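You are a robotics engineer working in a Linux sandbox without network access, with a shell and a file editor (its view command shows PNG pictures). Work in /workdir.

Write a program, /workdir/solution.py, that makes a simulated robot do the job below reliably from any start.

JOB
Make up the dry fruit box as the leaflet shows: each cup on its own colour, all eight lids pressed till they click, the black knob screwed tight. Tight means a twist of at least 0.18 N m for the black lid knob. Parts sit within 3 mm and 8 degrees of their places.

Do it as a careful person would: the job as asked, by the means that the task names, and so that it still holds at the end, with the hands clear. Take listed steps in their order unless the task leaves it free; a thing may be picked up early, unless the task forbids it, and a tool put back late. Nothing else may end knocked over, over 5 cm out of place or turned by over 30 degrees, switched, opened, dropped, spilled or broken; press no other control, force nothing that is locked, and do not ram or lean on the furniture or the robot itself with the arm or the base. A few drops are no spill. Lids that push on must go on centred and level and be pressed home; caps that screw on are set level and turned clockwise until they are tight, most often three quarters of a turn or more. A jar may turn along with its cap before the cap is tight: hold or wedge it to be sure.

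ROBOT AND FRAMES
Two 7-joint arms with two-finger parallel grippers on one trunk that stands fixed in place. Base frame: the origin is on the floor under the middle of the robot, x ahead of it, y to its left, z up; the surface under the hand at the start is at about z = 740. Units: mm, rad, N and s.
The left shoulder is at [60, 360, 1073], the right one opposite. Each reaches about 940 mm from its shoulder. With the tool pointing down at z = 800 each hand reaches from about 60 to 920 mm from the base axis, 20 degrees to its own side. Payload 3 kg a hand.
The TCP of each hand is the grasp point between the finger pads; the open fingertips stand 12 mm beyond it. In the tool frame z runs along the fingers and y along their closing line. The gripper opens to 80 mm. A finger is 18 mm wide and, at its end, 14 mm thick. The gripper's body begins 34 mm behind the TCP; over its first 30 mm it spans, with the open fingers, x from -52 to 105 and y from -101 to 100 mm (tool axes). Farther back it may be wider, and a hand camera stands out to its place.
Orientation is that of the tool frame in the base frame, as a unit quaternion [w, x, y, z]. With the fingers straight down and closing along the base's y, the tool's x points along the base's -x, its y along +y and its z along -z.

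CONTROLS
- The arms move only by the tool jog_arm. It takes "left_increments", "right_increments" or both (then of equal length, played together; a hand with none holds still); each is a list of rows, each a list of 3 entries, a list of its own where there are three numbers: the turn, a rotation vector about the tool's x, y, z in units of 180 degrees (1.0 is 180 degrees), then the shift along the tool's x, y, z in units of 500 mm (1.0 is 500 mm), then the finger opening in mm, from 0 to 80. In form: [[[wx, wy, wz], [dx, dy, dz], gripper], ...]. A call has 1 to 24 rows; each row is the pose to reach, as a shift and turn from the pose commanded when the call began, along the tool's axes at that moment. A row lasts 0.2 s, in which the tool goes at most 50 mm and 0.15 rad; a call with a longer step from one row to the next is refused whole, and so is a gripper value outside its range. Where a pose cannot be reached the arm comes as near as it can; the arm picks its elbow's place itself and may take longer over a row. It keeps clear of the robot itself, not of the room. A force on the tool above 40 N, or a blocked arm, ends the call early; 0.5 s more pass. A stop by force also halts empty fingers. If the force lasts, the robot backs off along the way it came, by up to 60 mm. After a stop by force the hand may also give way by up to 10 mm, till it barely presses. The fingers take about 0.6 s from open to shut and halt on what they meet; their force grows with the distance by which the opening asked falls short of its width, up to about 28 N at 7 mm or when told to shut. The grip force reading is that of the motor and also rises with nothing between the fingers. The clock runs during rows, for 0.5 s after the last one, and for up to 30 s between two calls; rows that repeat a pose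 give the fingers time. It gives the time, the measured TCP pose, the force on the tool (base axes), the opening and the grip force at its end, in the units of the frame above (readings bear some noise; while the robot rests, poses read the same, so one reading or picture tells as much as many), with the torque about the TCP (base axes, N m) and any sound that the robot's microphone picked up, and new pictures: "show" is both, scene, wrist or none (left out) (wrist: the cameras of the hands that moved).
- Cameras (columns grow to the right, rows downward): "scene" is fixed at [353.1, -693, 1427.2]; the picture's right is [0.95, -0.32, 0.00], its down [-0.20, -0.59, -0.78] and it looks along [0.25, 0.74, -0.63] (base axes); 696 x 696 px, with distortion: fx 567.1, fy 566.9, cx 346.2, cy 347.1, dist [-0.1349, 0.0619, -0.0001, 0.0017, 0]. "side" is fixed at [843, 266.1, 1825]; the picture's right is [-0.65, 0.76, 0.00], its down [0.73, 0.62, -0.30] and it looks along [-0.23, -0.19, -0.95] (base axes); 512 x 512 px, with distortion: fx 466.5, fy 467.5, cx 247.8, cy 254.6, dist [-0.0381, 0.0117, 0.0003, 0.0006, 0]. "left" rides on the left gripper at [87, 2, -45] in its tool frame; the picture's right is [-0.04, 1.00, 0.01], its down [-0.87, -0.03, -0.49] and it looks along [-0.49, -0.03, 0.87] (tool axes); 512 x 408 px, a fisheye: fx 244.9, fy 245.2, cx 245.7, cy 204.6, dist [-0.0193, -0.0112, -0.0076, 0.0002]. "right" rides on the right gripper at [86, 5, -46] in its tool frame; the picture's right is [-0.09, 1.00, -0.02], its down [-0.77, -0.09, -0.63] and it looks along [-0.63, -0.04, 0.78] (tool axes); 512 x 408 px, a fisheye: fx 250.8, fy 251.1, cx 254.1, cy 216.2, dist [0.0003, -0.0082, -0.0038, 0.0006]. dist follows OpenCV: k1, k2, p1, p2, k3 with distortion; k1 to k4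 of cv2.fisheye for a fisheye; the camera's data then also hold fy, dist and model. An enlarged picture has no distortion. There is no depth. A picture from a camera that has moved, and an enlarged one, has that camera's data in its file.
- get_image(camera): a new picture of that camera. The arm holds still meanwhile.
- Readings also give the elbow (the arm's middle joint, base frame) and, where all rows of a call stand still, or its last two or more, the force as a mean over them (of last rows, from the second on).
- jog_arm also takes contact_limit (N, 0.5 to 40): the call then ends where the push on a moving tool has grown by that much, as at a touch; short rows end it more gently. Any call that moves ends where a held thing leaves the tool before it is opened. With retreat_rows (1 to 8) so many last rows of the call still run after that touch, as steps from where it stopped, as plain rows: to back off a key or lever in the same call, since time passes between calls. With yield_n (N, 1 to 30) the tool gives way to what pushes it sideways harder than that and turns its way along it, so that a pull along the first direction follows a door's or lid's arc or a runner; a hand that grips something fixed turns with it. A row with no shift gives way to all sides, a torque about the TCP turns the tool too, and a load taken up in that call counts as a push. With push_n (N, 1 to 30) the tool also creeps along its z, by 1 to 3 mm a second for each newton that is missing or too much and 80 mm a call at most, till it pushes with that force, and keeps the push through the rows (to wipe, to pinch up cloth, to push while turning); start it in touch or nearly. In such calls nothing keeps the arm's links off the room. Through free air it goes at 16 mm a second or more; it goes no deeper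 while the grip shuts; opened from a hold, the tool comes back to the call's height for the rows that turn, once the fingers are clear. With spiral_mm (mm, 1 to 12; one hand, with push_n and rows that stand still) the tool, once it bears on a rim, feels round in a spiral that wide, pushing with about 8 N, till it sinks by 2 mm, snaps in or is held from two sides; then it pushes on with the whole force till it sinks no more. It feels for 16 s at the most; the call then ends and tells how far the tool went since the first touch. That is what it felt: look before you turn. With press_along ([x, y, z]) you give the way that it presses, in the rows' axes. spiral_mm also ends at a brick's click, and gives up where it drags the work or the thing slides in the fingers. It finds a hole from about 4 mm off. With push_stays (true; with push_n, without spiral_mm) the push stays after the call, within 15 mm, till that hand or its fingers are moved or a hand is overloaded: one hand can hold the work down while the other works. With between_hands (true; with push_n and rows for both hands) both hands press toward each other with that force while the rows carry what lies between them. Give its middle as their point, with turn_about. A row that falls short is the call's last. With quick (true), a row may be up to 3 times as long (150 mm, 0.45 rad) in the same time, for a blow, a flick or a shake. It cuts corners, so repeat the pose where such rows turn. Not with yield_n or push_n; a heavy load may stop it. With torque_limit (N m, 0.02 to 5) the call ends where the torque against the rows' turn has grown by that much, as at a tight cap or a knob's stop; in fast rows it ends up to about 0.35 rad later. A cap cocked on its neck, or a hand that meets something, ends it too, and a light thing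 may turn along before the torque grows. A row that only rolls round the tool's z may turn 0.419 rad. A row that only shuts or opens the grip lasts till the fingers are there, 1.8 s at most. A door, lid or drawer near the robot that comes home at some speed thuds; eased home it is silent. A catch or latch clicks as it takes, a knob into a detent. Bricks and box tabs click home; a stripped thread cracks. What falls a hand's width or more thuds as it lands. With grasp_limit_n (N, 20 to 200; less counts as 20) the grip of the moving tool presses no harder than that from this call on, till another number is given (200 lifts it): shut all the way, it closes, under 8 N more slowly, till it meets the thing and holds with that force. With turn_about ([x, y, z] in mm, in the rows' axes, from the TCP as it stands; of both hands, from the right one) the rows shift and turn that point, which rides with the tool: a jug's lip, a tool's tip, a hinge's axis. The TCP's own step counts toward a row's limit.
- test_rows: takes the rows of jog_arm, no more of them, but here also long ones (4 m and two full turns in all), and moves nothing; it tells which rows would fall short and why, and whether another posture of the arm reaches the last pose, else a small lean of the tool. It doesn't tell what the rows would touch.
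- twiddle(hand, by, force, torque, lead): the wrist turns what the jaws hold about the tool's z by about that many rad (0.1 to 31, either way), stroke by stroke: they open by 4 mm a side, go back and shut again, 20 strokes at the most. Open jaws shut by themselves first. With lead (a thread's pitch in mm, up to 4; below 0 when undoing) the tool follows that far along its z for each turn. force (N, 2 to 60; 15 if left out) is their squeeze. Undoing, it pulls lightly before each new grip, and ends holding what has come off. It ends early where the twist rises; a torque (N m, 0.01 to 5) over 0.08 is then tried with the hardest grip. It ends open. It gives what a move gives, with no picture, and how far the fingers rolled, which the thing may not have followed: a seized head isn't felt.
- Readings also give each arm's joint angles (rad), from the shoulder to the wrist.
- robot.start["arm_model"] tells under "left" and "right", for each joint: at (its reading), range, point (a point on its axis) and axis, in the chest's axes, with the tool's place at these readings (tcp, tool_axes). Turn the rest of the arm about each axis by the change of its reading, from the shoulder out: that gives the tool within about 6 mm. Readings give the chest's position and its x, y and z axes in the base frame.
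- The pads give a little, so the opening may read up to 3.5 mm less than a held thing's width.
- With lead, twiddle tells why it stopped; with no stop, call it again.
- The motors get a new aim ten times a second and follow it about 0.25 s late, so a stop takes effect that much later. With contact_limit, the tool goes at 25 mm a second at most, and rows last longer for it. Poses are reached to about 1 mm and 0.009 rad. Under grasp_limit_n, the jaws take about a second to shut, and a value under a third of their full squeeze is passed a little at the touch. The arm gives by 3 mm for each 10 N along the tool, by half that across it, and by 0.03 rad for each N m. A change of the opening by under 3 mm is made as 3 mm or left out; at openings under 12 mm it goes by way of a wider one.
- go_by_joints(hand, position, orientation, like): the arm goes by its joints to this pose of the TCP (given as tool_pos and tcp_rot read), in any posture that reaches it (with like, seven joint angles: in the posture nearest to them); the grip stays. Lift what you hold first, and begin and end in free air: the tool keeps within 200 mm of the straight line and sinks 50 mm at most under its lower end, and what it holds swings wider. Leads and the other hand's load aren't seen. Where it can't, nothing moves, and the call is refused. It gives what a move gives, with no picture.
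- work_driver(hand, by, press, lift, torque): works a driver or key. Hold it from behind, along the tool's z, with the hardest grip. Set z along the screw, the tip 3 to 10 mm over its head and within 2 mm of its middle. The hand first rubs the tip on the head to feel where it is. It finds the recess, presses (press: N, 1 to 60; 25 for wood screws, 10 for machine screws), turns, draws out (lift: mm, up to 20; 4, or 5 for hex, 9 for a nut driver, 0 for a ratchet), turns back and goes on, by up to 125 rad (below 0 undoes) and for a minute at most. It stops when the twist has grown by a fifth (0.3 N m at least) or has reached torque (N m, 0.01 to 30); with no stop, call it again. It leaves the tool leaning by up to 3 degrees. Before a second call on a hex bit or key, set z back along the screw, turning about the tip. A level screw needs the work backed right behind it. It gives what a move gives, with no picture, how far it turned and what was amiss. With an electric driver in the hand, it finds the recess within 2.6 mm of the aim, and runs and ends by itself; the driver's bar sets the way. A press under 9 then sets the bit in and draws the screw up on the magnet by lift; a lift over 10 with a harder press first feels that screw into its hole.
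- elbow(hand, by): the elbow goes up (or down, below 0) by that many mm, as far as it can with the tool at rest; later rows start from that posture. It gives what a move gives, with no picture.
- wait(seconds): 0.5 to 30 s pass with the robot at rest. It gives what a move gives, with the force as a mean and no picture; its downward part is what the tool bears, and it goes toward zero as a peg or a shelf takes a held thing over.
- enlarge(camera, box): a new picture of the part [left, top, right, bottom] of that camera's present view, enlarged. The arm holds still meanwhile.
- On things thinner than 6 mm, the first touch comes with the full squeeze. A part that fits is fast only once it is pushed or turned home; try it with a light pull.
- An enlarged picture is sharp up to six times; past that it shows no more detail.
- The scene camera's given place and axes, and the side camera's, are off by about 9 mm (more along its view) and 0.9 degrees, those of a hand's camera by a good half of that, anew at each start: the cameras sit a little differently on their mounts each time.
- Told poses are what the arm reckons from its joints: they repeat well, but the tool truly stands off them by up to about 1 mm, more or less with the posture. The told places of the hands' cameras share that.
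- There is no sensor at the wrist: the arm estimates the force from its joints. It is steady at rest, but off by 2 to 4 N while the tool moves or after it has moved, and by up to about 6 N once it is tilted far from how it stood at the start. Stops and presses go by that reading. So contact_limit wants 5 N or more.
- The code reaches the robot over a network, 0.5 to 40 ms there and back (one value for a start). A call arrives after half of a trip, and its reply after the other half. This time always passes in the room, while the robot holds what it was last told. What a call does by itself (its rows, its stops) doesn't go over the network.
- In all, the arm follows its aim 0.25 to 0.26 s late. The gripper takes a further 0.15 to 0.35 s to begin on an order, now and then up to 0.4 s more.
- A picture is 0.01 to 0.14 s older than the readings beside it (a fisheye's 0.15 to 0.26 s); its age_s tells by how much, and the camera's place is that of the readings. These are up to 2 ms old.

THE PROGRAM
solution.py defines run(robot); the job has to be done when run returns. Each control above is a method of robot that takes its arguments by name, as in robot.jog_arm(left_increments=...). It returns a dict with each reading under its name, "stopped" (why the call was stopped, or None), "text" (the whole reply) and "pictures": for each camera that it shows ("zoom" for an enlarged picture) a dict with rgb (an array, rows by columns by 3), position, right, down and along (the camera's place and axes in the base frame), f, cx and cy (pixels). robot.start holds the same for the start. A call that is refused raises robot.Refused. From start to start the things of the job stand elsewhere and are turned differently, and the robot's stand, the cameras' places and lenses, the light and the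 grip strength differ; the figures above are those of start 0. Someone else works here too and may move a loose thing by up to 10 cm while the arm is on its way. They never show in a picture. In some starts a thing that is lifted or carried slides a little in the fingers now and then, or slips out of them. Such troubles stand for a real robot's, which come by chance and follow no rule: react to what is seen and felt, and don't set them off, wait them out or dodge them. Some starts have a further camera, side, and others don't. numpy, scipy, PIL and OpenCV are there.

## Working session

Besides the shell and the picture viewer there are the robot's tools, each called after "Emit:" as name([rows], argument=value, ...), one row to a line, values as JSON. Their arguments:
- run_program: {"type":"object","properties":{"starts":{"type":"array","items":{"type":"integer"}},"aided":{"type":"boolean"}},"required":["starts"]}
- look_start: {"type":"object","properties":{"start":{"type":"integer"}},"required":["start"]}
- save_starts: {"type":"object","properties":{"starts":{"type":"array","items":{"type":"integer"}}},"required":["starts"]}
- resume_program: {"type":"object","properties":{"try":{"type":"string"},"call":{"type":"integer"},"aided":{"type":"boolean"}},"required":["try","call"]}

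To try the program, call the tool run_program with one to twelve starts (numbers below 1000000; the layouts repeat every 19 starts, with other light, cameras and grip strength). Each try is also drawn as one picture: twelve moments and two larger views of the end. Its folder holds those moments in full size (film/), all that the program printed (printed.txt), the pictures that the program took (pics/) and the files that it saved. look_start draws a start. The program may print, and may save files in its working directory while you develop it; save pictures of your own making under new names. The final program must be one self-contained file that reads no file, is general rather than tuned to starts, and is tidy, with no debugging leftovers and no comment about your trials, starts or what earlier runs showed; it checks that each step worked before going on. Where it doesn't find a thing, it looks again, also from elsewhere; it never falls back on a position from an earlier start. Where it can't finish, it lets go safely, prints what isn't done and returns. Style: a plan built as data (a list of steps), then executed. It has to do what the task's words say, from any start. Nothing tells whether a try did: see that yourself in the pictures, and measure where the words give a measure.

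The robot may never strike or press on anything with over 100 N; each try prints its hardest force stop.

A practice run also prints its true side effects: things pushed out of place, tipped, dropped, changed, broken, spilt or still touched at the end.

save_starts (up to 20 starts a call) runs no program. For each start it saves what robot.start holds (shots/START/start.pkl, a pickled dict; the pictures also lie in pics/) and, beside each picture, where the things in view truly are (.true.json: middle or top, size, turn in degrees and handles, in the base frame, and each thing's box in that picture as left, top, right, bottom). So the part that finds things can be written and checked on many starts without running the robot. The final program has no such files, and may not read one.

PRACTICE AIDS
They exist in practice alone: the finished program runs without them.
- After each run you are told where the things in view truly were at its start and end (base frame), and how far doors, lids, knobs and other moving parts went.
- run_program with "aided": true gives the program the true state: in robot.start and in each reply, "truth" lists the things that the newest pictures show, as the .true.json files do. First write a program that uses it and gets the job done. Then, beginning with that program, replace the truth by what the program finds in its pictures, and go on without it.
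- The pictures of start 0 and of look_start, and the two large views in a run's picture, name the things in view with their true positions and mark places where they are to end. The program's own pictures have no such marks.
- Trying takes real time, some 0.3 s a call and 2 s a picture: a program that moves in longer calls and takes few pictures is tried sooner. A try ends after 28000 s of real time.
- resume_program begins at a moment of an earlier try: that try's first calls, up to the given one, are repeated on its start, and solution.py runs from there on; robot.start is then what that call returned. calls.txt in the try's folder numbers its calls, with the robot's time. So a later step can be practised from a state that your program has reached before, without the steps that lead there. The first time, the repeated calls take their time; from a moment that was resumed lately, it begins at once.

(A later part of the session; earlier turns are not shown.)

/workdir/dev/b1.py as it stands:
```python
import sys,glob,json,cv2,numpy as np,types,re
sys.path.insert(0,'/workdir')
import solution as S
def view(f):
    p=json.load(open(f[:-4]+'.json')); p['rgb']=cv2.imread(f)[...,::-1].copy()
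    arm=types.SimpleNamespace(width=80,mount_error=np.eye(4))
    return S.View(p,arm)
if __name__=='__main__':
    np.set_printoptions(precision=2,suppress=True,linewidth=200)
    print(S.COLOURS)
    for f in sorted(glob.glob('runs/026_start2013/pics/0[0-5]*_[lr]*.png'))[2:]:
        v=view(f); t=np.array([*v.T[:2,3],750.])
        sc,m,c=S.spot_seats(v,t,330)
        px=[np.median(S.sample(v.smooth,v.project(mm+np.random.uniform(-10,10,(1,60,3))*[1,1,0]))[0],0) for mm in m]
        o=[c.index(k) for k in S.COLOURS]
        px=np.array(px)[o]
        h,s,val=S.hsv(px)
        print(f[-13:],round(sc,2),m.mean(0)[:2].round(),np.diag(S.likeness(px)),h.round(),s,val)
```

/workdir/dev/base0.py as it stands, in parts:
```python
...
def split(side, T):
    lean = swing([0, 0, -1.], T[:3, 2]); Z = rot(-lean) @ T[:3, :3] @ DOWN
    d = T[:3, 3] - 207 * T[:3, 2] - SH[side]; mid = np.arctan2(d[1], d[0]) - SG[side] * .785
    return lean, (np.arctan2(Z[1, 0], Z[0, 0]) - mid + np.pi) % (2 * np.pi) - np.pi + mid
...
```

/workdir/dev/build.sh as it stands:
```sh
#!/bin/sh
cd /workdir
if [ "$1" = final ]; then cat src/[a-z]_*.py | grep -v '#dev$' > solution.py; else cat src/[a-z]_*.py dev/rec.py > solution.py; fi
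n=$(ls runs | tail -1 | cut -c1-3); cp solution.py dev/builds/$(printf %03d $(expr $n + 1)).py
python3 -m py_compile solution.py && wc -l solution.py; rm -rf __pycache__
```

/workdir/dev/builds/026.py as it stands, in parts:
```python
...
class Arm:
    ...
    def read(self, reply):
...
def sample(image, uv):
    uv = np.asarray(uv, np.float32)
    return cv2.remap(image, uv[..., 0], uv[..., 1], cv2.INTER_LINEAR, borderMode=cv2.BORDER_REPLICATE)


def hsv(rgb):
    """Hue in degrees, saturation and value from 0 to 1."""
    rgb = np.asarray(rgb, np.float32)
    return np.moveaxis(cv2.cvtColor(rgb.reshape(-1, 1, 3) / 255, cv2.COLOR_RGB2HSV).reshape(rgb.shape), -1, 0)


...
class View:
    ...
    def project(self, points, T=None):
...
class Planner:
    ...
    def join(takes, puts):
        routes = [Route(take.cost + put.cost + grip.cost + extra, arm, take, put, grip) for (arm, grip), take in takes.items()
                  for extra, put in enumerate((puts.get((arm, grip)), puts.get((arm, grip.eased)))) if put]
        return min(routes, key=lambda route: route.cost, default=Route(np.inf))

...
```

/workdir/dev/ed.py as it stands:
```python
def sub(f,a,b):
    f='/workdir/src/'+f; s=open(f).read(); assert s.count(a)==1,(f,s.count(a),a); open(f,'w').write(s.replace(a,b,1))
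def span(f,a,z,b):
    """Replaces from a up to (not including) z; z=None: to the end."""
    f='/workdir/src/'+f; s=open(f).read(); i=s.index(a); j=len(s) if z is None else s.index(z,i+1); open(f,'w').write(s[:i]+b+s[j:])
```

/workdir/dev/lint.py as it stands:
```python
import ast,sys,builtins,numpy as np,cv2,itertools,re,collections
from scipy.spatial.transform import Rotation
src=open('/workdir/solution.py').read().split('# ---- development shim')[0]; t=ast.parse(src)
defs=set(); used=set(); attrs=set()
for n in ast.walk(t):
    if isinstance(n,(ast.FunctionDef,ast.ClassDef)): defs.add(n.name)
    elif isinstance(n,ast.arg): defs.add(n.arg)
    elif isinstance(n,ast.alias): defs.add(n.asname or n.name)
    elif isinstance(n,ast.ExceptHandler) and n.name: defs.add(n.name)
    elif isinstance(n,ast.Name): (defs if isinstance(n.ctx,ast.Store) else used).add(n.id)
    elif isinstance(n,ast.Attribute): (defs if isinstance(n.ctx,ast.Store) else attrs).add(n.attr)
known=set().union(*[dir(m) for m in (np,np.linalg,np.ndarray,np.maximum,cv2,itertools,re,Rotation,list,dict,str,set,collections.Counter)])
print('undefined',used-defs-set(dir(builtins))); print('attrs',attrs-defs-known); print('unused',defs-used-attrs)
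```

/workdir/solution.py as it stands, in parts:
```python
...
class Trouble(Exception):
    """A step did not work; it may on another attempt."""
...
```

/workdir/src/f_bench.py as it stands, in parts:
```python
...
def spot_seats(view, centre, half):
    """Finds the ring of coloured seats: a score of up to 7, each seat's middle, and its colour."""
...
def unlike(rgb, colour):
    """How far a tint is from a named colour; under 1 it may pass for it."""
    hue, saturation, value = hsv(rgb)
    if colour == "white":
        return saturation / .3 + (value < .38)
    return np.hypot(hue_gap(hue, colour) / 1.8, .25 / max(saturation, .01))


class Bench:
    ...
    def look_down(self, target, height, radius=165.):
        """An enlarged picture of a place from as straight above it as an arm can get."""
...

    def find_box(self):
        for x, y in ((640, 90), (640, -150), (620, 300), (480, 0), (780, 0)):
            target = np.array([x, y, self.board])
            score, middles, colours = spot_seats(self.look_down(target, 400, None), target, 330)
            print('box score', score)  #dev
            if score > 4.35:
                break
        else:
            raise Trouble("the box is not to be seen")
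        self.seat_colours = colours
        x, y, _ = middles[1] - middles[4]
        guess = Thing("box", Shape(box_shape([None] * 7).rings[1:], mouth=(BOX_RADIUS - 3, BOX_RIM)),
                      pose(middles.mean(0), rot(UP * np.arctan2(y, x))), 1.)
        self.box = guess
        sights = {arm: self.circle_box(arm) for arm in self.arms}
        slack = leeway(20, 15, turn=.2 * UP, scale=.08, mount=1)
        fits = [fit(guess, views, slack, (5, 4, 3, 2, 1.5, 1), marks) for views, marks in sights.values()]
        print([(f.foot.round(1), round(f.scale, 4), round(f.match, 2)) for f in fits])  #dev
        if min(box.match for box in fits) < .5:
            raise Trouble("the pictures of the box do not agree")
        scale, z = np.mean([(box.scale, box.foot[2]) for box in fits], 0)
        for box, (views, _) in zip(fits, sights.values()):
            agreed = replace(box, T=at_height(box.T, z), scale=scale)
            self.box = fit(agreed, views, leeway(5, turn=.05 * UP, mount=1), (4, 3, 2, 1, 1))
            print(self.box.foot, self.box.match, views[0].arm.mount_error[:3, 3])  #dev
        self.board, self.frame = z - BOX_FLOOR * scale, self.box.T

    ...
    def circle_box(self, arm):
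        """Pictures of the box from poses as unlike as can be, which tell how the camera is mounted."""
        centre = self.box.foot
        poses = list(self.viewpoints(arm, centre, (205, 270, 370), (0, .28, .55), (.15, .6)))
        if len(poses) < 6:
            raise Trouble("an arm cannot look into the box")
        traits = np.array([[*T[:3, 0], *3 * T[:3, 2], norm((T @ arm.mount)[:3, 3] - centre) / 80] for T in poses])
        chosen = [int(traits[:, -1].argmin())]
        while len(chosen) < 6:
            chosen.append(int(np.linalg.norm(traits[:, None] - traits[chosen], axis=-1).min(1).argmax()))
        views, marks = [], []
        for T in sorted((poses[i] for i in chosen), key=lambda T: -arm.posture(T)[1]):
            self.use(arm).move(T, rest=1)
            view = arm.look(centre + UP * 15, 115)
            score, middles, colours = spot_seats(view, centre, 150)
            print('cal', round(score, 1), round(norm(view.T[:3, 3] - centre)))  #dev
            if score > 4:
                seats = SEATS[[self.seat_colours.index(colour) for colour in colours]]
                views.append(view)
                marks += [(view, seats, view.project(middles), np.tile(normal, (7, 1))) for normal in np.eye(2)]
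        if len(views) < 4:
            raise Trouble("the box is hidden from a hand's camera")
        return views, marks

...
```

```bash
cd /workdir; grep -n "ex cup green" runs/023_start124/printed.txt runs/025_start140/printed.txt runs/015_start5/printed.txt; grep -n "ex cup purple" runs/020_start120/printed.txt; grep -n "ex cup yellow" runs/025_start137/printed.txt runs/025_start133/printed.txt; echo; grep "ex cup  " runs/023_start124/printed.txt | awk '$0~/ 0\.[89][0-9]? \[| 1\.0 \[/' | head -20;  head -c 1500 shots/30000/pics/000_left.true.json; python3 - <<'EOF'
import glob,cv2,numpy as np
ims=[]
for s in range(30000,30020):
    im=cv2.resize(cv2.imread(f'/workdir/shots/{s}/pics/000_right.png'),(384,306)); cv2.putText(im,str(s),(5,20),0,.6,(255,255,255),2); ims.append(im)
cv2.imwrite('/tmp/k.png',np.vstack([np.hstack(ims[i:i+5]) for i in (0,5,10,15)]))
EOF
```

```text
runs/023_start124/printed.txt:549:    ex cup green [575.   89.  751.6] 0 0.84 [116. 163. 143.] True True True
runs/025_start140/printed.txt:115:    ex cup green [570.8 128.6 746. ] 0 0.97 [230. 110.  53.] False True True
runs/025_start140/printed.txt:116:    ex cup green [742.6  95.9 744.6] 0 0.55 [74. 67. 61.] False True True
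runs/025_start140/printed.txt:117:    ex cup green [711.3  49.1 730.3] 0 0.67 [93. 85. 81.] False False True
runs/025_start140/printed.txt:118:    ex cup green [738.6  -1.1 735.8] 0 0.6 [91. 83. 75.] False False True
runs/025_start140/printed.txt:119:    ex cup green [620.6 193.7 753.3] 0 0.54 [217. 198. 175.] False False True
runs/025_start140/printed.txt:120:    ex cup green [570.8 128.6 746. ] 0 0.97 [230. 110.  53.] False True True
runs/025_start140/printed.txt:121:    ex cup green [559.9  63.2 743.8] 0 0.75 [ 92. 138.  84.] True True True
runs/025_start140/printed.txt:122:    ex cup green [703.4 197.2 752.1] 0 0.48 [147. 134. 117.] False True False
runs/025_start140/printed.txt:123:    ex cup green [620.8 193.4 753.9] 0 0.55 [218. 199. 175.] False False True
runs/025_start140/printed.txt:124:    ex cup green [ 715.4 -108.5  765.6] 27 0.67 [188. 173. 173.] False False True
runs/025_start140/printed.txt:125:    ex cup green [584.2 124.2 767.8] 0 0.41 [179.  87.  50.] False False True
runs/025_start140/printed.txt:126:    ex cup green [703.2 202.5 768.1] 13 0.52 [94. 74. 68.] False False False
runs/025_start140/printed.txt:127:    ex cup green [627.6 184.2 767.7] 0 0.35 [181. 163. 144.] False False True
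runs/025_start140/printed.txt:128:    ex cup green [ 716.2 -104.   774.3] 25 0.57 [118.  89.  82.] False False False
runs/025_start140/printed.txt:129:    ex cup green [585.3 123.7 769.5] 0 0.42 [171.  83.  50.] False False True
runs/025_start140/printed.txt:130:    ex cup green [709.9 188.3 771.3] 9 0.44 [124. 106.  90.] False False False
runs/025_start140/printed.txt:131:    ex cup green [620.5 193.5 790.2] 26 0.43 [113.  78.  58.] False False False
runs/025_start140/printed.txt:132:    ex cup green [717.3 -94.8 792.8] 23 0.53 [116.  88.  82.] False False False
runs/025_start140/printed.txt:133:    ex cup green [592.3 121.2 774.8] 8 0.48 [225. 109.  53.] False False True
runs/025_start140/printed.txt:134:    ex cup green [715.  176.  789.9] 12 0.34 [120. 102.  87.] False False False
runs/025_start140/printed.txt:135:    ex cup green [633.4 174.  782.1] 0 0.34 [96. 73. 57.] False False True
runs/025_start140/printed.txt:136:    ex cup green [603.6 104.2 796. ] 0 0.27 [96. 64. 48.] False False True
runs/025_start140/printed.txt:137:    ex cup green [721.4 -87.8 790.4] 11 0.39 [112.  90.  83.] False False False
runs/025_start140/printed.txt:138:    ex cup green [598.2  72.1 796. ] 0 0.34 [115. 105.  58.] False True True
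runs/025_start140/printed.txt:139:    ex cup green [631.4 182.9 808.9] 25 0.41 [111.  74.  56.] False False False
runs/025_start140/printed.txt:140:    ex cup green [618.7  90.7 815.7] 27 0.37 [120.  82.  56.] False True True
runs/025_start140/printed.txt:141:    ex cup green [599.6  53.2 811.9] 28 0.4 [81. 75. 57.] False True True
runs/025_start140/printed.txt:142:    ex cup green [717.2 -89.6 804.6] 24 0.52 [114.  89.  82.] False False False
runs/025_start140/printed.txt:143:    ex cup green [620.4  67.6 823.1] 0 0.28 [98. 71. 56.] False True True
runs/025_start140/printed.txt:144:    ex cup green [615.2  95.8 817.8] 0 0.32 [93. 71. 44.] False True True
runs/025_start140/printed.txt:145:    ex cup green [634.  178.1 818.6] 30 0.55 [104.  71.  55.] False False False
runs/025_start140/printed.txt:146:    ex cup green [763.1 -64.9 822.2] 12 0.39 [140. 109.  94.] False False False
runs/025_start140/printed.txt:578:    ex cup green [559.5  62.1 743. ] 0 0.99 [ 59. 123.  55.] True True True
runs/025_start140/printed.txt:598:    ex cup green [558.3  55.3 742.8] 0 0.97 [ 66. 135.  61.] True True True
runs/015_start5/printed.txt:106:    ex cup green [623.1 402.1 762.8] 0 0.81 [ 75. 108.  67.] True True True
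runs/015_start5/printed.txt:136:    ex cup green [621.8 403.  760.4] 0 0.75 [ 82. 110.  77.] True True True
runs/015_start5/printed.txt:585:    ex cup green [623.2 402.3 763.2] 0 0.92 [50. 90. 49.] True True True
639:    ex cup purple [ 501.7 -229.7  760.9] 0 0.85 [138. 122. 179.] True True True
runs/025_start137/printed.txt:136:    ex cup yellow [556.7 138.2 761.5] 0 0.45 [152. 138. 132.] False False True
runs/025_start137/printed.txt:137:    ex cup yellow [725.2 203.6 752.5] 0 0.99 [ 37.  53. 109.] False True True
runs/025_start137/printed.txt:138:    ex cup yellow [656.1 196.4 756.3] 19 0.58 [121. 107.  94.] False True True
runs/025_start137/printed.txt:139:    ex cup yellow [683.1 109.  751.8] 6 0.65 [65. 58. 53.] False True True
runs/025_start137/printed.txt:140:    ex cup yellow [557.  138.  762.2] 0 0.42 [153. 139. 132.] False False True
runs/025_start137/printed.txt:141:    ex cup yellow [655.9 184.4 760.8] 0 0.54 [127. 114. 101.] False False True
runs/025_start137/printed.txt:142:    ex cup yellow [725.2 203.6 752.5] 0 0.99 [ 37.  53. 109.] False True True
runs/025_start137/printed.txt:143:    ex cup yellow [683.2 109.  752. ] 6 0.66 [65. 58. 53.] False True True
runs/025_start137/printed.txt:144:    ex cup yellow [557.2 137.9 762.5] 0 0.39 [153. 139. 132.] False False True
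runs/025_start137/printed.txt:145:    ex cup yellow [655.9 184.3 761.1] 0 0.55 [128. 114. 101.] False False True
runs/025_start137/printed.txt:146:    ex cup yellow [725.2 203.6 752.5] 0 0.99 [ 37.  53. 109.] False True True
runs/025_start137/printed.txt:147:    ex cup yellow [683.2 106.9 772.5] 10 0.46 [59. 54. 50.] False True True
runs/025_start137/printed.txt:148:    ex cup yellow [559.6 136.5 767.6] 0 0.41 [151. 137. 130.] False False True
runs/025_start137/printed.txt:149:    ex cup yellow [647.2 189.7 776.3] 26 0.39 [113. 100.  88.] False False True
runs/025_start137/printed.txt:150:    ex cup yellow [712.3 188.2 779.9] 9 0.48 [ 37.  52. 105.] False False True
runs/025_start137/printed.txt:151:    ex cup yellow [687.9 102.  789.5] 26 0.42 [47. 44. 47.] False True True
runs/025_start137/printed.txt:152:    ex cup yellow [650.5 164.6 793.7] 11 0.39 [96. 84. 73.] False True True
runs/025_start137/printed.txt:153:    ex cup yellow [567.4 129.3 785.4] 0 0.33 [101.  81.  75.] False True True
runs/025_start137/printed.txt:154:    ex cup yellow [711.  186.7 782.8] 9 0.46 [ 37.  52. 105.] False False True
runs/025_start137/printed.txt:155:    ex cup yellow [675.8  98.7 801.3] 0 0.48 [37. 35. 38.] False True True
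runs/025_start137/printed.txt:156:    ex cup yellow [654.8 162.8 805.8] 0 0.36 [54. 38. 29.] False True True
runs/025_start137/printed.txt:157:    ex cup yellow [565.6 127.2 797.5] 8 0.33 [80. 59. 47.] False True True
runs/025_start137/printed.txt:158:    ex cup yellow [702.  172.7 804.5] 0 0.22 [37. 31. 32.] False False True
runs/025_start137/printed.txt:159:    ex cup yellow [675.8  98.7 801.5] 0 0.46 [37. 35. 38.] False True True
runs/025_start137/printed.txt:160:    ex cup yellow [697.4 159.4 823.1] 8 0.3 [39. 32. 30.] False True True
runs/025_start137/printed.txt:161:    ex cup yellow [667.9 176.  810. ] 29 0.33 [69. 48. 36.] False True True
runs/025_start137/printed.txt:162:    ex cup yellow [573.5 125.3 805.9] 0 0.29 [75. 54. 44.] False True True
runs/025_start137/printed.txt:163:    ex cup yellow [671.3  25.2 821.6] 28 0.38 [56. 49. 48.] False True True
runs/025_start137/printed.txt:164:    ex cup yellow [704.9 176.  828.6] 28 0.34 [41. 35. 30.] False True True
runs/025_start137/printed.txt:165:    ex cup yellow [593.5 111.5 830.4] 26 0.27 [102.  74.  67.] False True True
runs/025_start137/printed.txt:166:    ex cup yellow [669.7 172.8 818.6] 33 0.34 [70. 50. 37.] False True True
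runs/025_start137/printed.txt:167:    ex cup yellow [608.9  62.2 822.3] 0 0.3 [58. 49. 48.] False True True
runs/025_start137/printed.txt:353:    ex cup yellow [463.7  68.4 750.1] 0 1.0 [237. 198.  47.] True True True
runs/025_start133/printed.txt:261:    ex cup yellow [ 490. -214.  753.] 0 0.98 [231. 240.  89.] True True True

    ex cup  [690.9  41.8 751.4] 0 0.98 [219. 223. 228.] True True True
    ex cup  [526.3 -11.8 750.4] 0 0.94 [222. 204.  68.] True True True
    ex cup  [ 693.5 -104.8  745. ] 9 1.0 [ 77. 104. 178.] True True True
    ex cup  [500.2 -97.6 750.1] 0 0.96 [215. 137.  73.] True True True
    ex cup  [ 598.6 -101.5  749.3] 0 1.0 [101.  71. 143.] True True True
    ex cup  [590.7   8.4 750.4] 0 0.9 [173.  60.  44.] True True True
    ex cup  [574.8  87.3 751.5] 0 0.91 [ 72. 134.  83.] True True True
    ex cup  [ 686.7 -103.6  748.4] 0 1.0 [ 78. 109. 194.] True True True
{"time_s": 0.0, "things": [{"name": "red cashew cup", "centre": [496.0, -35.0, 764.0], "size": [50.0, 50.0, 31.0], "yaw": 29.0, "tilt": 0, "foot_top_z": [749.0, 780.0], "box": [5, 116, 34, 155]}, {"name": "blue almond cup", "centre": [595.0, 0.0, 764.0], "size": [50.0, 50.0, 31.0], "yaw": -41.0, "tilt": 0, "foot_top_z": [749.0, 780.0], "box": [30, 164, 49, 193]}, {"name": "yellow raisin cup", "centre": [617.0, -86.0, 764.0], "size": [50.0, 50.0, 31.0], "yaw": 105.0, "tilt": 0, "foot_top_z": [749.0, 780.0], "box": [13, 176, 35, 205]}, {"name": "purple pistachio cup", "centre": [530.0, -172.0, 764.0], "size": [50.0, 50.0, 31.0], "yaw": -34.0, "tilt": 0, "foot_top_z": [749.0, 780.0], "box": [-15, 146, 6, 178]}, {"name": "orange cardamom cup", "centre": [805.0, -236.0, 759.0], "size": [50.0, 50.0, 31.0], "yaw": 156.0, "tilt": 18, "foot_top_z": [734.0, 785.0], "box": [17, 240, 35, 262]}, {"name":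 "green melon seed cup", "centre": [702.0, -46.0, 764.0], "size": [50.0, 50.0, 31.0], "yaw": 115.0, "tilt": 0, "foot_top_z": [749.0, 780.0], "box": [38, 208, 60, 236]}, {"name": "white date cup", "centre": [651.0, -210.0, 764.0], "size": [50.0, 50.0, 31.0], "yaw": 140.0, "tilt": 0, "foot_top_z": [749.0, 780.0], "box": [-3, 195, 13, 220]}, {"name": "brass knob collar", "centre": [428.0, -55.0, 754.0], "size": [31.0, 31.0, 11.0], "yaw": -101.0, "tilt": 0, "foot_top_z": [749.0, 760.0], "box": [3, 92, 20, 118]}, {"name": "small clear cup lid", "centre": [627.0, 252.0, 760.0], "size": [55.0, 55
```

View /tmp/k.png

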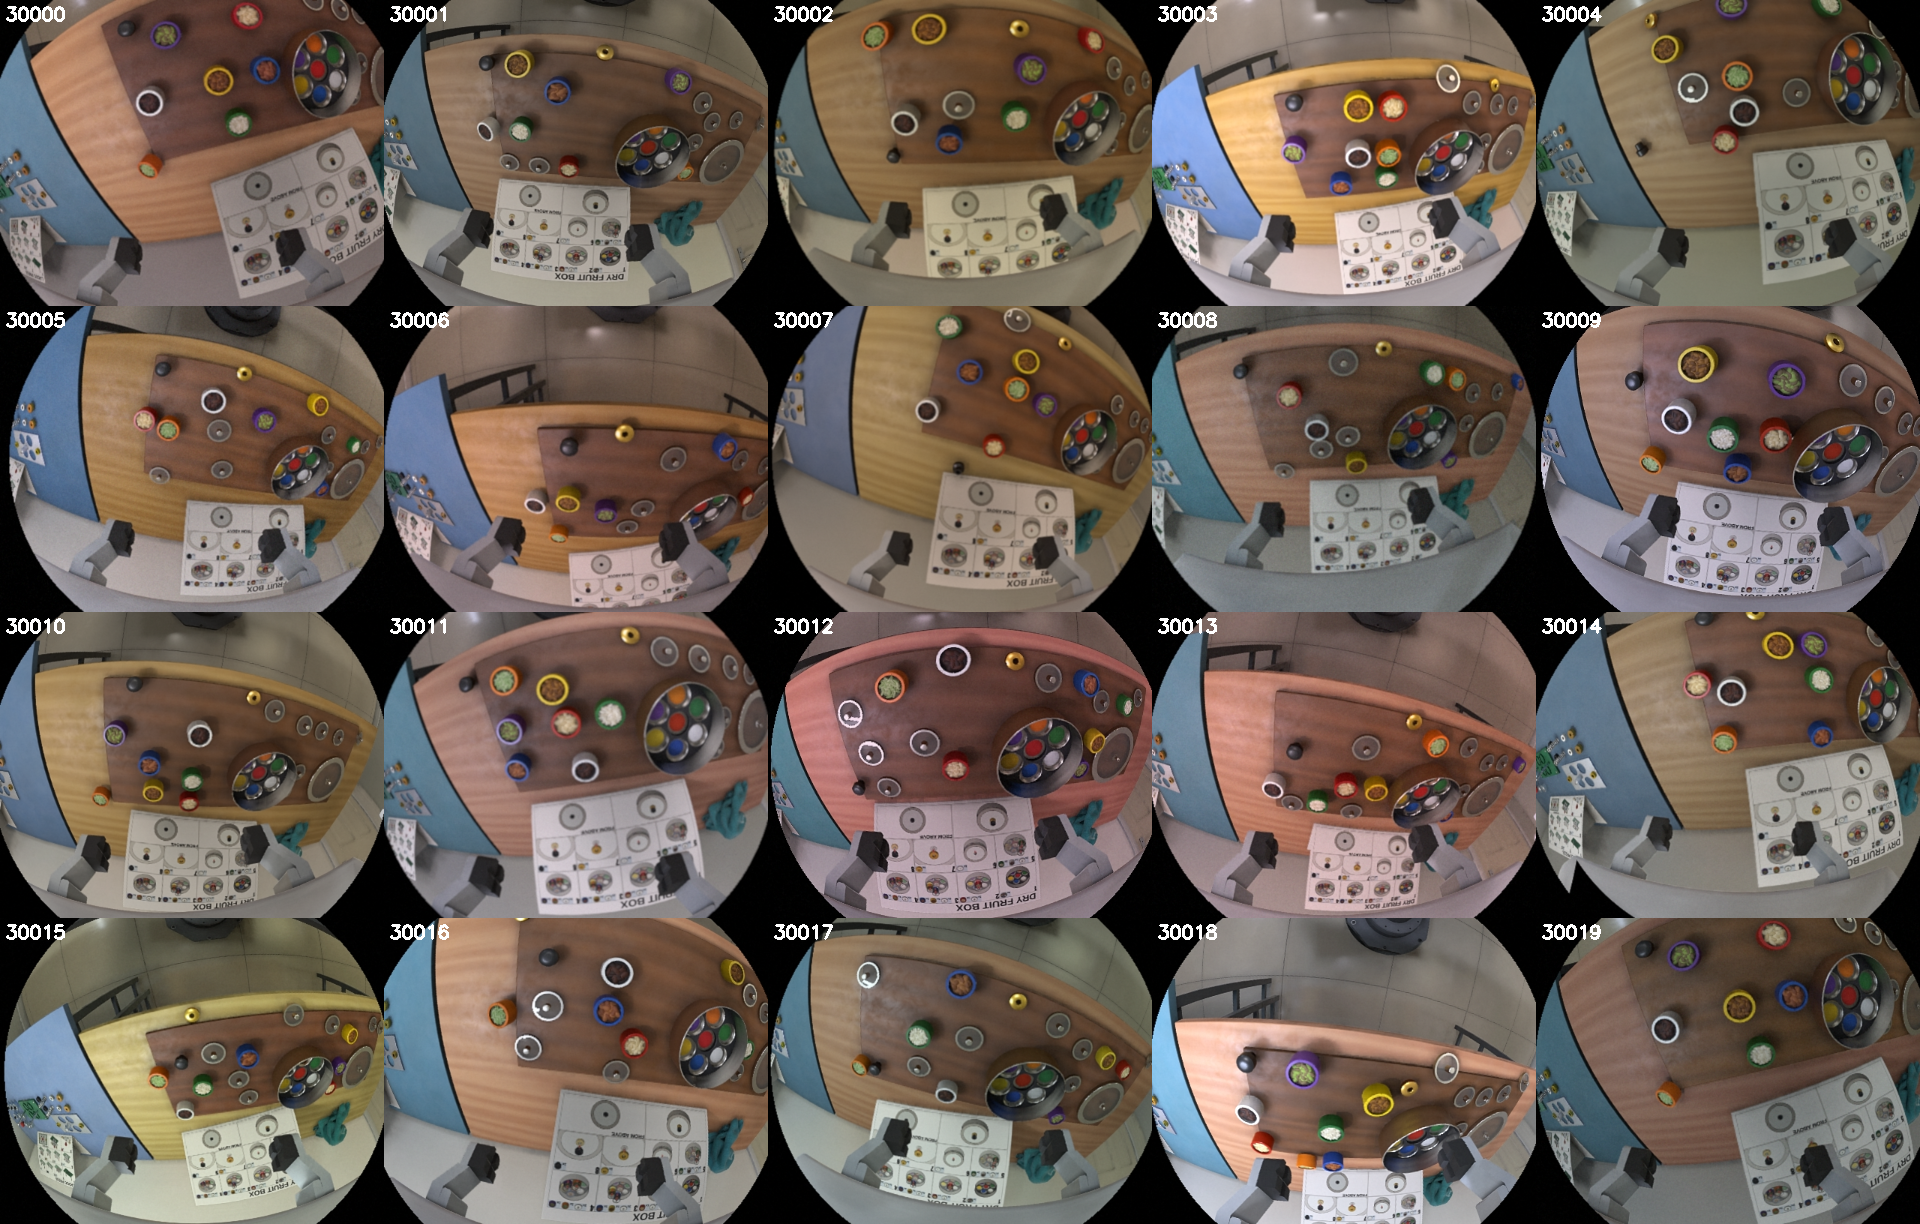

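```bash
cd /workdir; cat > dev/odd2.py <<'EOF'
import json,glob,sys,numpy as np
lo,hi=int(sys.argv[1]),int(sys.argv[2])
for s in sorted(range(lo,hi),key=lambda s:(s%19,s)):
    T={}
    for f in glob.glob(f'/workdir/shots/{s}/pics/*.true.json'):
        for t in json.load(open(f))['things']:
            if 'centre' in t: T[(t['name'],tuple(t['centre']))]=t
    P=[t for t in T.values() if any(k in t['name'] for k in('cup','lid','knob'))]
    o=[f"{t['name']} t{t['tilt']} {[int(x) for x in t['centre']]}" for t in P if t.get('tilt',0)>int(sys.argv[3])]
    if o or (T and len(P)!=17): print(s,'L',s%19,len(P),'; '.join(o))
EOF
python3 dev/odd2.py 30000 30020 3; ls shots | tr '\n' ' '; python3 - <<'EOF'
import cv2,numpy as np
a=cv2.imread('/workdir/shots/30018/pics/000_right.png')[240:400,130:330]; b=cv2.imread('/workdir/shots/30018/pics/000_scene.png')
cv2.imwrite('/tmp/k.png',np.hstack([cv2.resize(a,(870,696),interpolation=cv2.INTER_CUBIC),b]))
EOF
```

```text
30001 L 0 16 white date cup t16 [650, -310, 763]; brass knob collar t27 [458, -50, 753]; small clear cup lid t12 [525, 516, 758]
30002 L 1 16 
30003 L 2 16 small clear cup lid t14 [570, 394, 766]; small clear cup lid t20 [526, -40, 769]
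30004 L 3 16 brass knob collar t28 [434, -314, 746]
30005 L 4 16 
30006 L 5 16 
30007 L 6 16 
30008 L 7 16 
30009 L 8 16 brass knob collar t25 [423, -131, 749]
30010 L 9 16 small clear cup lid t13 [612, 454, 767]
30011 L 10 16 
30012 L 11 16 
30013 L 12 16 
30014 L 13 16 small clear cup lid t12 [345, 514, 758]
30015 L 14 16 
30016 L 15 16 orange cardamom cup t14 [604, -354, 752]; small clear cup lid t15 [461, 488, 749]
30017 L 16 16 small clear cup lid t12 [601, 356, 749]
30018 L 17 16 orange cardamom cup t19 [805, -439, 765]; small clear cup lid t19 [617, 256, 762]; small clear cup lid t17 [536, -97, 761]
30000 L 18 16 orange cardamom cup t18 [805, -236, 759]; small clear cup lid t13 [284, 465, 754]
30019 L 18 16 orange cardamom cup t18 [805, -236, 759]; small clear cup lid t13 [284, 465, 754]
0 1 10 1003 1006 101 107 11 112 117 118 119 12 120 121 122 123 124 125 126 127 128 129 13 130 131 132 14 15 16 17 18 19 2 20 21 22 25 3 30000 30001 30002 30003 30004 30005 30006 30007 30008 30009 30010 30011 30012 30013 30014 30015 30016 30017 30018 30019 38 4 41 44 5 50000 50001 50002 50003 6 7 777777 777778 8 9 98 
```

View /tmp/k.png

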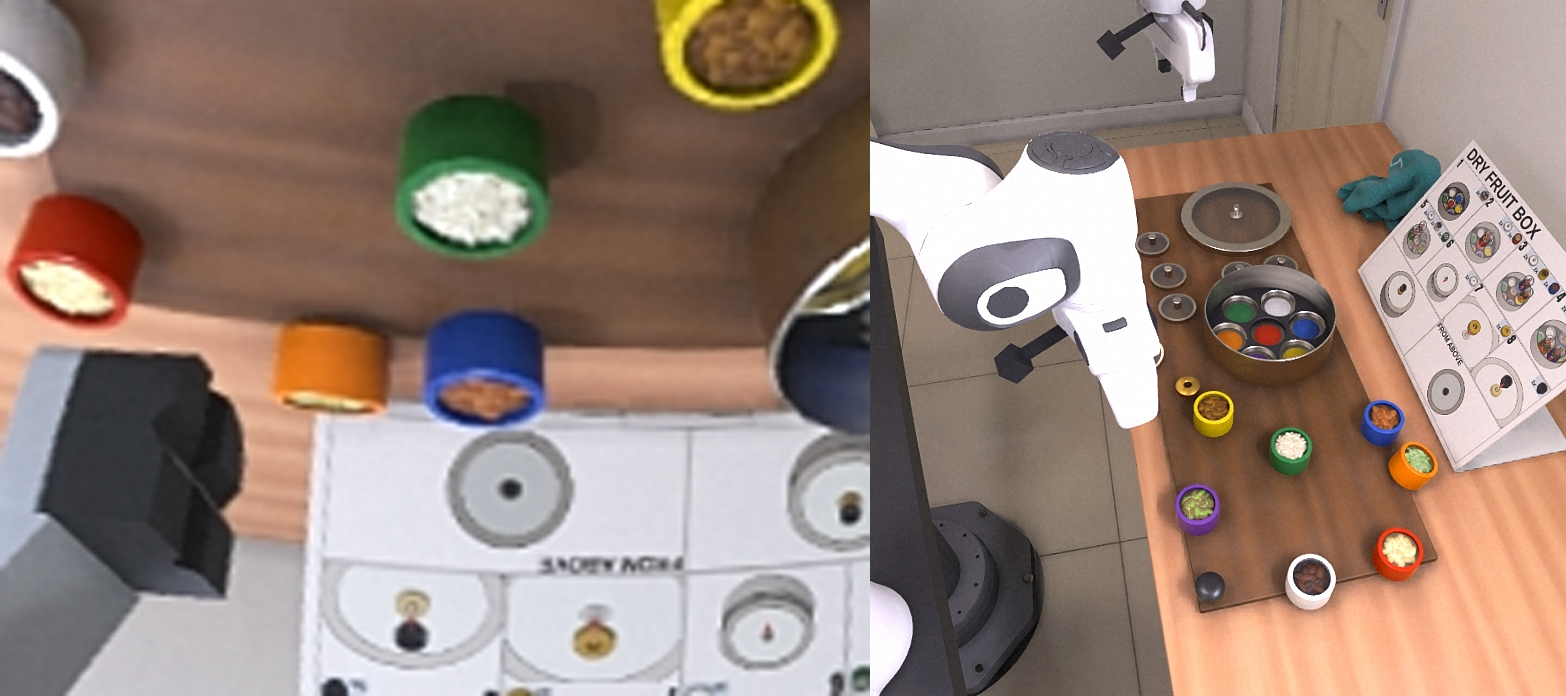

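```bash
cd /workdir; dev/build.sh final; cat > dev/b4.py <<'EOF'
from b1 import *
import collections
np.set_printoptions(precision=2,suppress=True,linewidth=200)
rows=[];orders=collections.Counter(); low=[]
for f in sorted(glob.glob('/workdir/shots/*/pics/000_[lr]*t.png')):
    T=[t for t in json.load(open(f[:-4]+'.true.json'))['things'] if 'box' in t['name'] and 'lid' not in t['name'] and 'foot_top_z' in t]
    if not T: continue
    t=T[0]; v=view(f); c=np.array([*t['centre'][:2],t['foot_top_z'][0]+5])
    d=v.T[:3,3]-c
    if np.hypot(*d[:2])/d[2]>.6: continue
    sc,m,col=S.spot_seats(v,c,150)
    if sc<4.35: low.append((f[15:-4],round(sc,1))); continue
    ring=col[1:]; k=ring.index('white') if 'white' in ring else 0
    orders[(col[0],*ring[k:],*ring[:k])]+=1
    px=np.array([np.median(S.sample(v.smooth,v.project(mm+np.random.uniform(-6,6,(1,60,3))*[1,1,0]))[0],0) for mm in m])[[col.index(k) for k in S.COLOURS]]
    rows.append([*S.hsv(px),[S.unlike(p,k) for p,k in zip(px,S.COLOURS)]])
R=np.array(rows,float); R[:,0,0]=(R[:,0,0]+180)%360-180
print(len(R),orders,low,S.COLOURS)
for i,n in enumerate('hue sat val unlike'.split()): print(n); print(np.percentile(R[:,i],[0,5,50,95,100],axis=0))
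EOF
cd dev; python3 b4.py; cd ..; python3 dev/b1.py | cut -c1-36
```

```text
1625 solution.py
('red', 'orange', 'yellow', 'green',
/004_left.png 5.37 [580. 126.] [0.44
008_right.png 4.79 [581. 130.] [0.57
/012_left.png 5.03 [582. 120.] [0.46
016_right.png 5.26 [583. 131.] [0.59
018_right.png 5.07 [579. 129.] [0.55
/022_left.png 5.4 [579. 125.] [0.44 
026_right.png 4.74 [581. 132.] [0.58
/030_left.png 4.97 [581. 121.] [0.46
034_right.png 5.14 [582. 129.] [0.6 
037_right.png 5.12 [580. 128.] [0.57
/041_left.png 5.41 [580. 125.] [0.45
045_right.png 4.7 [581. 131.] [0.57 
/049_left.png 4.96 [582. 120.] [0.46
053_right.png 5.52 [582. 128.] [0.6 Traceback (most recent call last):
  File "/workdir/dev/b4.py", line 17, in <module>
    R=np.array(rows,float); R[:,0,0]=(R[:,0,0]+180)%360-180
                                      ~^^^^^^^
IndexError: too many indices for array: array is 1-dimensional, but 3 were indexed
```

```bash
cd /workdir; python3 -c "
import json
for t in json.load(open('shots/30000/pics/000_left.true.json'))['things']:
    if 'cup' not in t['name']: print(t)"
```

```text
{'name': 'brass knob collar', 'centre': [428.0, -55.0, 754.0], 'size': [31.0, 31.0, 11.0], 'yaw': -101.0, 'tilt': 0, 'foot_top_z': [749.0, 760.0], 'box': [3, 92, 20, 118]}
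{'name': 'large window lid', 'centre': [547.0, 400.0, 764.0], 'size': [187.0, 187.0, 31.0], 'yaw': -93.0, 'tilt': 0, 'foot_top_z': [749.0, 780.0], 'box': [184, 60, 318, 177]}
```

```bash
cd /workdir/dev; python3 - <<'EOF'
s=open('b4.py').read()
a=s.index("    T=[t for"); b=s.index("    if sc<4.35")
s=s[:a]+'''    T=[t['foot_top_z'][0] for t in json.load(open(f[:-4]+'.true.json'))['things'] if 'cup' in t['name'] and 'foot_top_z' in t]
    if not T: continue
    v=view(f); c=np.array([620,80,np.median(T)+5])
    sc,m,col=S.spot_seats(v,c,330)
    d=v.T[:3,3]-m.mean(0)
    if sc<4.35 and np.hypot(*d[:2])/d[2]>.6: continue
'''+s[b:]
open('b4.py','w').write(s)
EOF
python3 b4.py
```

```text
143 Counter({('red', 'white', 'green', 'orange', 'purple', 'yellow', 'blue'): 103, ('red', 'white', 'orange', 'green', 'purple', 'yellow', 'blue'): 28, ('red', 'white', 'green', 'purple', 'orange', 'yellow', 'blue'): 8, ('red', 'white', 'green', 'orange', 'yellow', 'purple', 'blue'): 3, ('red', 'white', 'green', 'yellow', 'orange', 'purple', 'blue'): 1}) [] ('red', 'orange', 'yellow', 'green', 'blue', 'purple', 'white')
hue
[[-11.97  13.63  20.37   7.15 209.9   13.31   3.61]
 [ -6.75  16.7   38.7   17.13 215.66  19.09  14.11]
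 [  0.02  22.98  44.9  122.2  220.63 267.27 149.35]
 [  8.2   28.93  51.19 137.45 225.63 280.87 345.63]
 [  9.97  32.99  57.95 146.19 229.34 303.17 359.8 ]]
sat
[[0.46 0.27 0.52 0.19 0.46 0.19 0.01]
 [0.53 0.38 0.68 0.28 0.53 0.31 0.02]
 [0.74 0.63 0.8  0.5  0.67 0.46 0.06]
 [0.84 0.86 0.9  0.6  0.75 0.61 0.12]
 [0.88 0.91 0.94 0.7  0.79 0.71 0.18]]
val
[[0.38 0.19 0.26 0.21 0.25 0.17 0.46]
 [0.44 0.21 0.32 0.24 0.32 0.23 0.53]
 [0.55 0.32 0.45 0.33 0.4  0.3  0.65]
 [0.69 0.62 0.58 0.45 0.51 0.37 0.78]
 [0.74 0.67 0.69 0.72 0.56 0.72 0.86]]
unlike
[[0.31 0.28 0.27 0.43 0.32 0.43 0.02]
 [0.32 0.31 0.29 0.45 0.34 0.46 0.05]
 [0.41 0.42 0.34 0.58 0.39 0.61 0.19]
 [0.56 0.7  0.46 2.35 0.5  2.33 0.4 ]
 [0.63 0.93 1.07 2.8  0.56 2.96 0.6 ]]
```

```bash
cd /workdir/dev; cat > b5.py <<'EOF'
from b1 import *
import importlib.util
sp=importlib.util.spec_from_file_location('old','/workdir/dev/final_026.py'); O=importlib.util.module_from_spec(sp); sys.modules['old']=O; sp.loader.exec_module(O)
RIGHT=('red', 'white', 'green', 'orange', 'purple', 'yellow', 'blue')
def order(col):
    ring=col[1:]; k=ring.index('white') if 'white' in ring else 0
    return (col[0],*ring[k:],*ring[:k])
R=[];ims=[]
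for f in sorted(glob.glob('/workdir/shots/*/pics/000_[lr]*t.png')):
    T=[t['foot_top_z'][0] for t in json.load(open(f[:-4]+'.true.json'))['things'] if 'cup' in t['name'] and 'foot_top_z' in t]
    if not T: continue
    v=view(f); c=np.array([620,80,np.median(T)+5])
    sc,m,col=S.spot_seats(v,c,330); so,mo,co=O.spot_seats(v,c,330)
    d=v.T[:3,3]-m.mean(0); ob=np.hypot(*d[:2])/d[2]
    R.append((ob,sc,order(col)==RIGHT,so,order(co)==RIGHT))
    if order(col)!=RIGHT and sc>4.35:
        u=v.project(m.mean(0)); im=cv2.resize(cv2.getRectSubPix(v.rgb,(130,130),tuple(map(float,u))),(260,260))[...,::-1].copy()
        cv2.putText(im,'%s %.2f'%(f.split('/')[3],ob),(3,18),0,.6,(255,255,255),2); ims.append((ob,im))
R=np.array(R)
for a,b in zip((0,.3,.5,.6,.7,.8,.9,1.1),(.3,.5,.6,.7,.8,.9,1.1,9)):
    r=R[(R[:,0]>=a)&(R[:,0]<b)]
    print(a,b,len(r),'min score %.1f'%r[:,1].min(),'new wrong&passed',int(((r[:,1]>4.35)&(r[:,2]==0)).sum()),'old wrong&passed',int(((r[:,3]>4.5)&(r[:,4]==0)).sum()))
ims.sort(key=lambda x:x[0]); cv2.imwrite('/tmp/k.png',np.hstack([i for _,i in ims[:6]]))
EOF
python3 b5.py
```

```text
Traceback (most recent call last):
  File "/workdir/dev/b5.py", line 22, in <module>
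    print(a,b,len(r),'min score %.1f'%r[:,1].min(),'new wrong&passed',int(((r[:,1]>4.35)&(r[:,2]==0)).sum()),'old wrong&passed',int(((r[:,3]>4.5)&(r[:,4]==0)).sum()))
                                      ~~~~~~~~~~^^
ValueError: zero-size array to reduction operation minimum which has no identity
```

View /tmp/k.png

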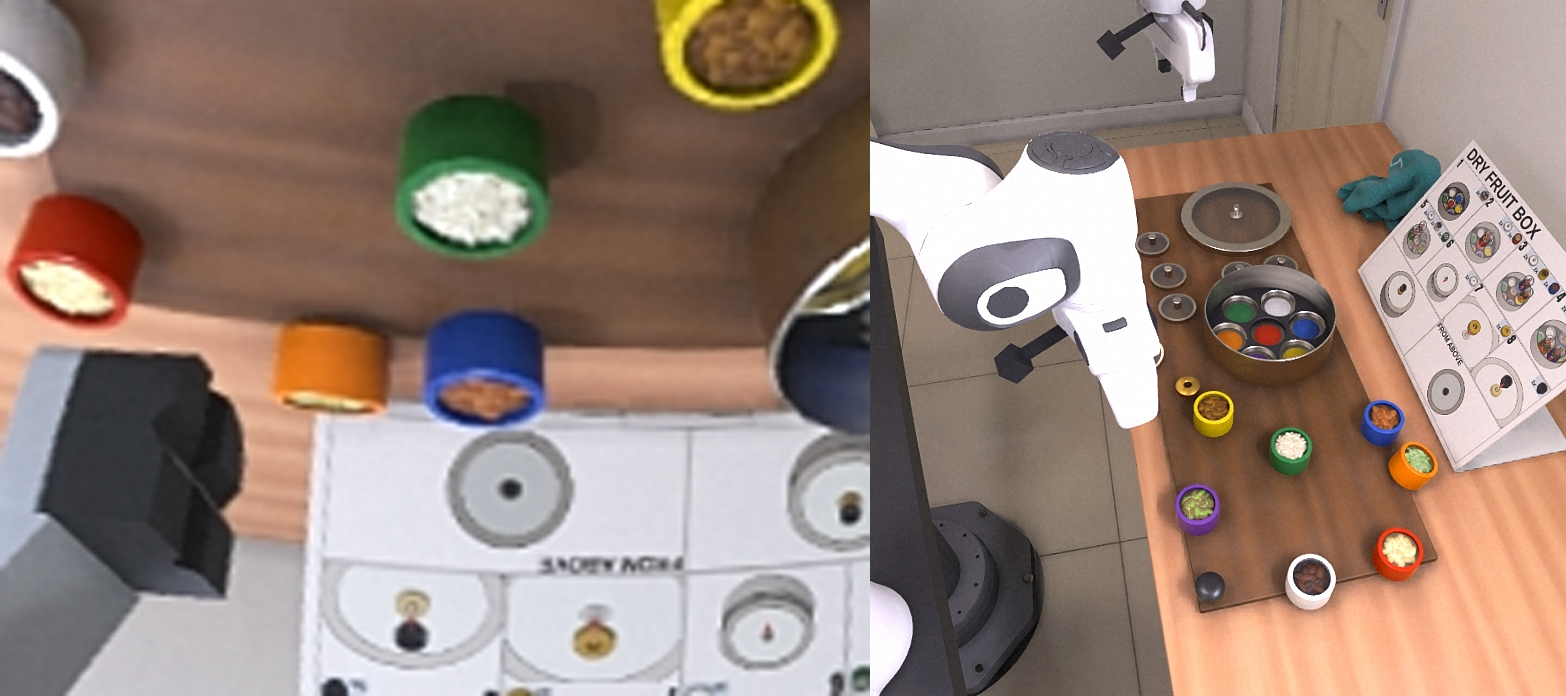

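```bash
cd /workdir/dev; sed -i 's/^    print(a,b,len(r)/    if len(r): print(a,b,len(r)/' b5.py; python3 b5.py
```

```text
0.5 0.6 2 min score 5.8 new wrong&passed 0 old wrong&passed 0
0.6 0.7 11 min score 5.3 new wrong&passed 0 old wrong&passed 0
0.7 0.8 20 min score 4.2 new wrong&passed 0 old wrong&passed 0
0.8 0.9 35 min score 4.5 new wrong&passed 0 old wrong&passed 0
0.9 1.1 46 min score 4.3 new wrong&passed 16 old wrong&passed 10
1.1 9 36 min score 3.8 new wrong&passed 24 old wrong&passed 13
```

View /tmp/k.png

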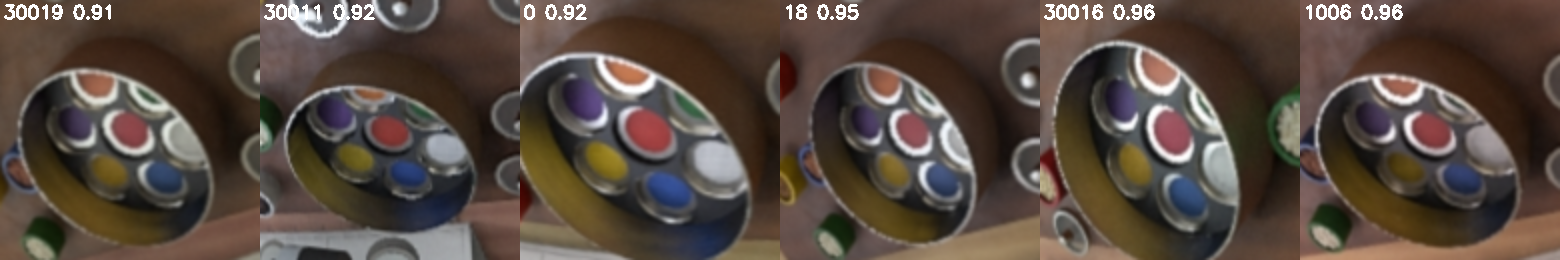

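```bash
cd /workdir/dev; python3 - <<'EOF'
from ed import *
f='f_bench.py'
span(f,"    def find_box(self):","        x, y, _ = middles[1] - middles[4]",'''    def read_seats(self):
        """The seats' middles and colours, as seen from right above, where the box's wall hides none of them."""
        for x, y in ((640, 90), (640, -150), (620, 300), (480, 0), (780, 0)):
            target = np.array([x, y, self.board])
            for radius, half in ((None, 330), (150, 160)):
                score, middles, colours = spot_seats(self.look_down(target, 400, radius), target, half)
                print('box score', score)  #dev
                if score < 4.2:
                    break
                target = middles.mean(0)
            else:
                return middles, colours
        raise Trouble("the box is not to be seen")

    def find_box(self):
        middles, self.seat_colours = self.read_seats()
''')
sub(f,"            if score > 4:\n","            if score > 4.2:\n")
EOF
cd ..; dev/build.sh final; python3 dev/lint.py; diff solution.py dev/final_026.py; cat > dev/b6.py <<'EOF'
from b1 import *
import importlib.util
sp=importlib.util.spec_from_file_location('old','/workdir/dev/final_026.py'); O=importlib.util.module_from_spec(sp); sys.modules['old']=O; sp.loader.exec_module(O)
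for d in sorted(glob.glob('/workdir/runs/02[356]_*')):
    V=[view(f) for f in sorted(glob.glob(d+'/pics/*_zoom.png'))[:12]]
    A=sum(np.eye(3)-np.outer(v.T[:3,2],v.T[:3,2]) for v in V); b=sum((np.eye(3)-np.outer(v.T[:3,2],v.T[:3,2]))@v.T[:3,3] for v in V)
    c=np.linalg.solve(A,b); c[2]=755
    out=[]
    for v in V:
        s,m,col=S.spot_seats(v,c,150); so,mo,co=O.spot_seats(v,c,150)
        out.append((s,np.abs(m-mo[[co.index(k) for k in col]]).max()))
    out=np.array(out); print(d[-4:],'%.1f/%.2f'%(out[:,0].min(),out[:,1].max()),end='  ')
EOF
cd dev; python3 b6.py
```

```text
1631 solution.py
undefined set()
attrs {'Refused', 'jog_arm', 'get_image', 'enlarge'}
unused {'screw_on', '__init__', 'run', '__str__', '_', 'set_in', 'click_on', 'slip_on'}
672c672
<     discs = np.array([cv2.blur(tint, (9, 9)) for tint in tints])
---
>     discs = np.array([cv2.blur(tint, (11, 11)) for tint in tints])
674,675c674,675
<     for yaw, size in itertools.product(np.linspace(-np.pi / 6, np.pi / 6, 12, endpoint=False), (.88, .94, 1., 1.07)):
<         cells = np.round(size * SEATS @ rot(UP * yaw).T / step).astype(int)
---
>     for yaw in np.linspace(-np.pi / 6, np.pi / 6, 12, endpoint=False):
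>         cells = np.round(SEATS @ rot(UP * yaw).T / step).astype(int)
682c682
<     colours = linear_sum_assignment(-np.log(table + 1e-3))[1]
---
>     colours = linear_sum_assignment(-table)[1]
831,832c831
<     def read_seats(self):
<         """The seats' middles and colours, as seen from right above, where the box's wall hides none of them."""
---
>     def find_box(self):
835,845c834,839
<             for radius, half in ((None, 330), (150, 160)):
<                 score, middles, colours = spot_seats(self.look_down(target, 400, radius), target, half)
<                 if score < 4.2:
<                     break
<                 target = middles.mean(0)
<             else:
<                 return middles, colours
<         raise Trouble("the box is not to be seen")
< 
<     def find_box(self):
<         middles, self.seat_colours = self.read_seats()
---
>             score, middles, colours = spot_seats(self.look_down(target, 400, None), target, 330)
>             if score > 4.5:
>                 break
>         else:
>             raise Trouble("the box is not to be seen")
>         self.seat_colours = colours
899c893
<             if score > 4.2:
---
>             if score > 4:
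t122 5.3/0.67  t123 5.0/0.67  t124 6.5/0.29  t125 5.8/2.31  t126 6.6/0.33  t127 5.8/0.13  t128 5.4/0.73  t129 5.8/3.08  t130 5.8/2.59  t131 5.9/0.57  t132 5.4/6.81  t133 5.6/1.80  t134 6.2/4.29  t135 6.1/0.59  t136 6.6/1.02  t137 5.1/2.58  t138 5.5/1.16  t139 6.1/1.21  t140 5.7/5.51  t145 5.8/0.65  t149 6.2/3.88  t150 6.4/3.70  t151 5.5/5.23  2001 5.7/0.92  2003 6.3/0.56  2004 5.9/3.64  2005 5.8/1.14  2006 5.9/1.72  2007 5.8/0.81  2008 5.5/0.48  2009 5.7/1.14  2010 5.9/1.89  2012 6.2/0.46  2013 4.9/2.25  2017 6.2/1.47  
```

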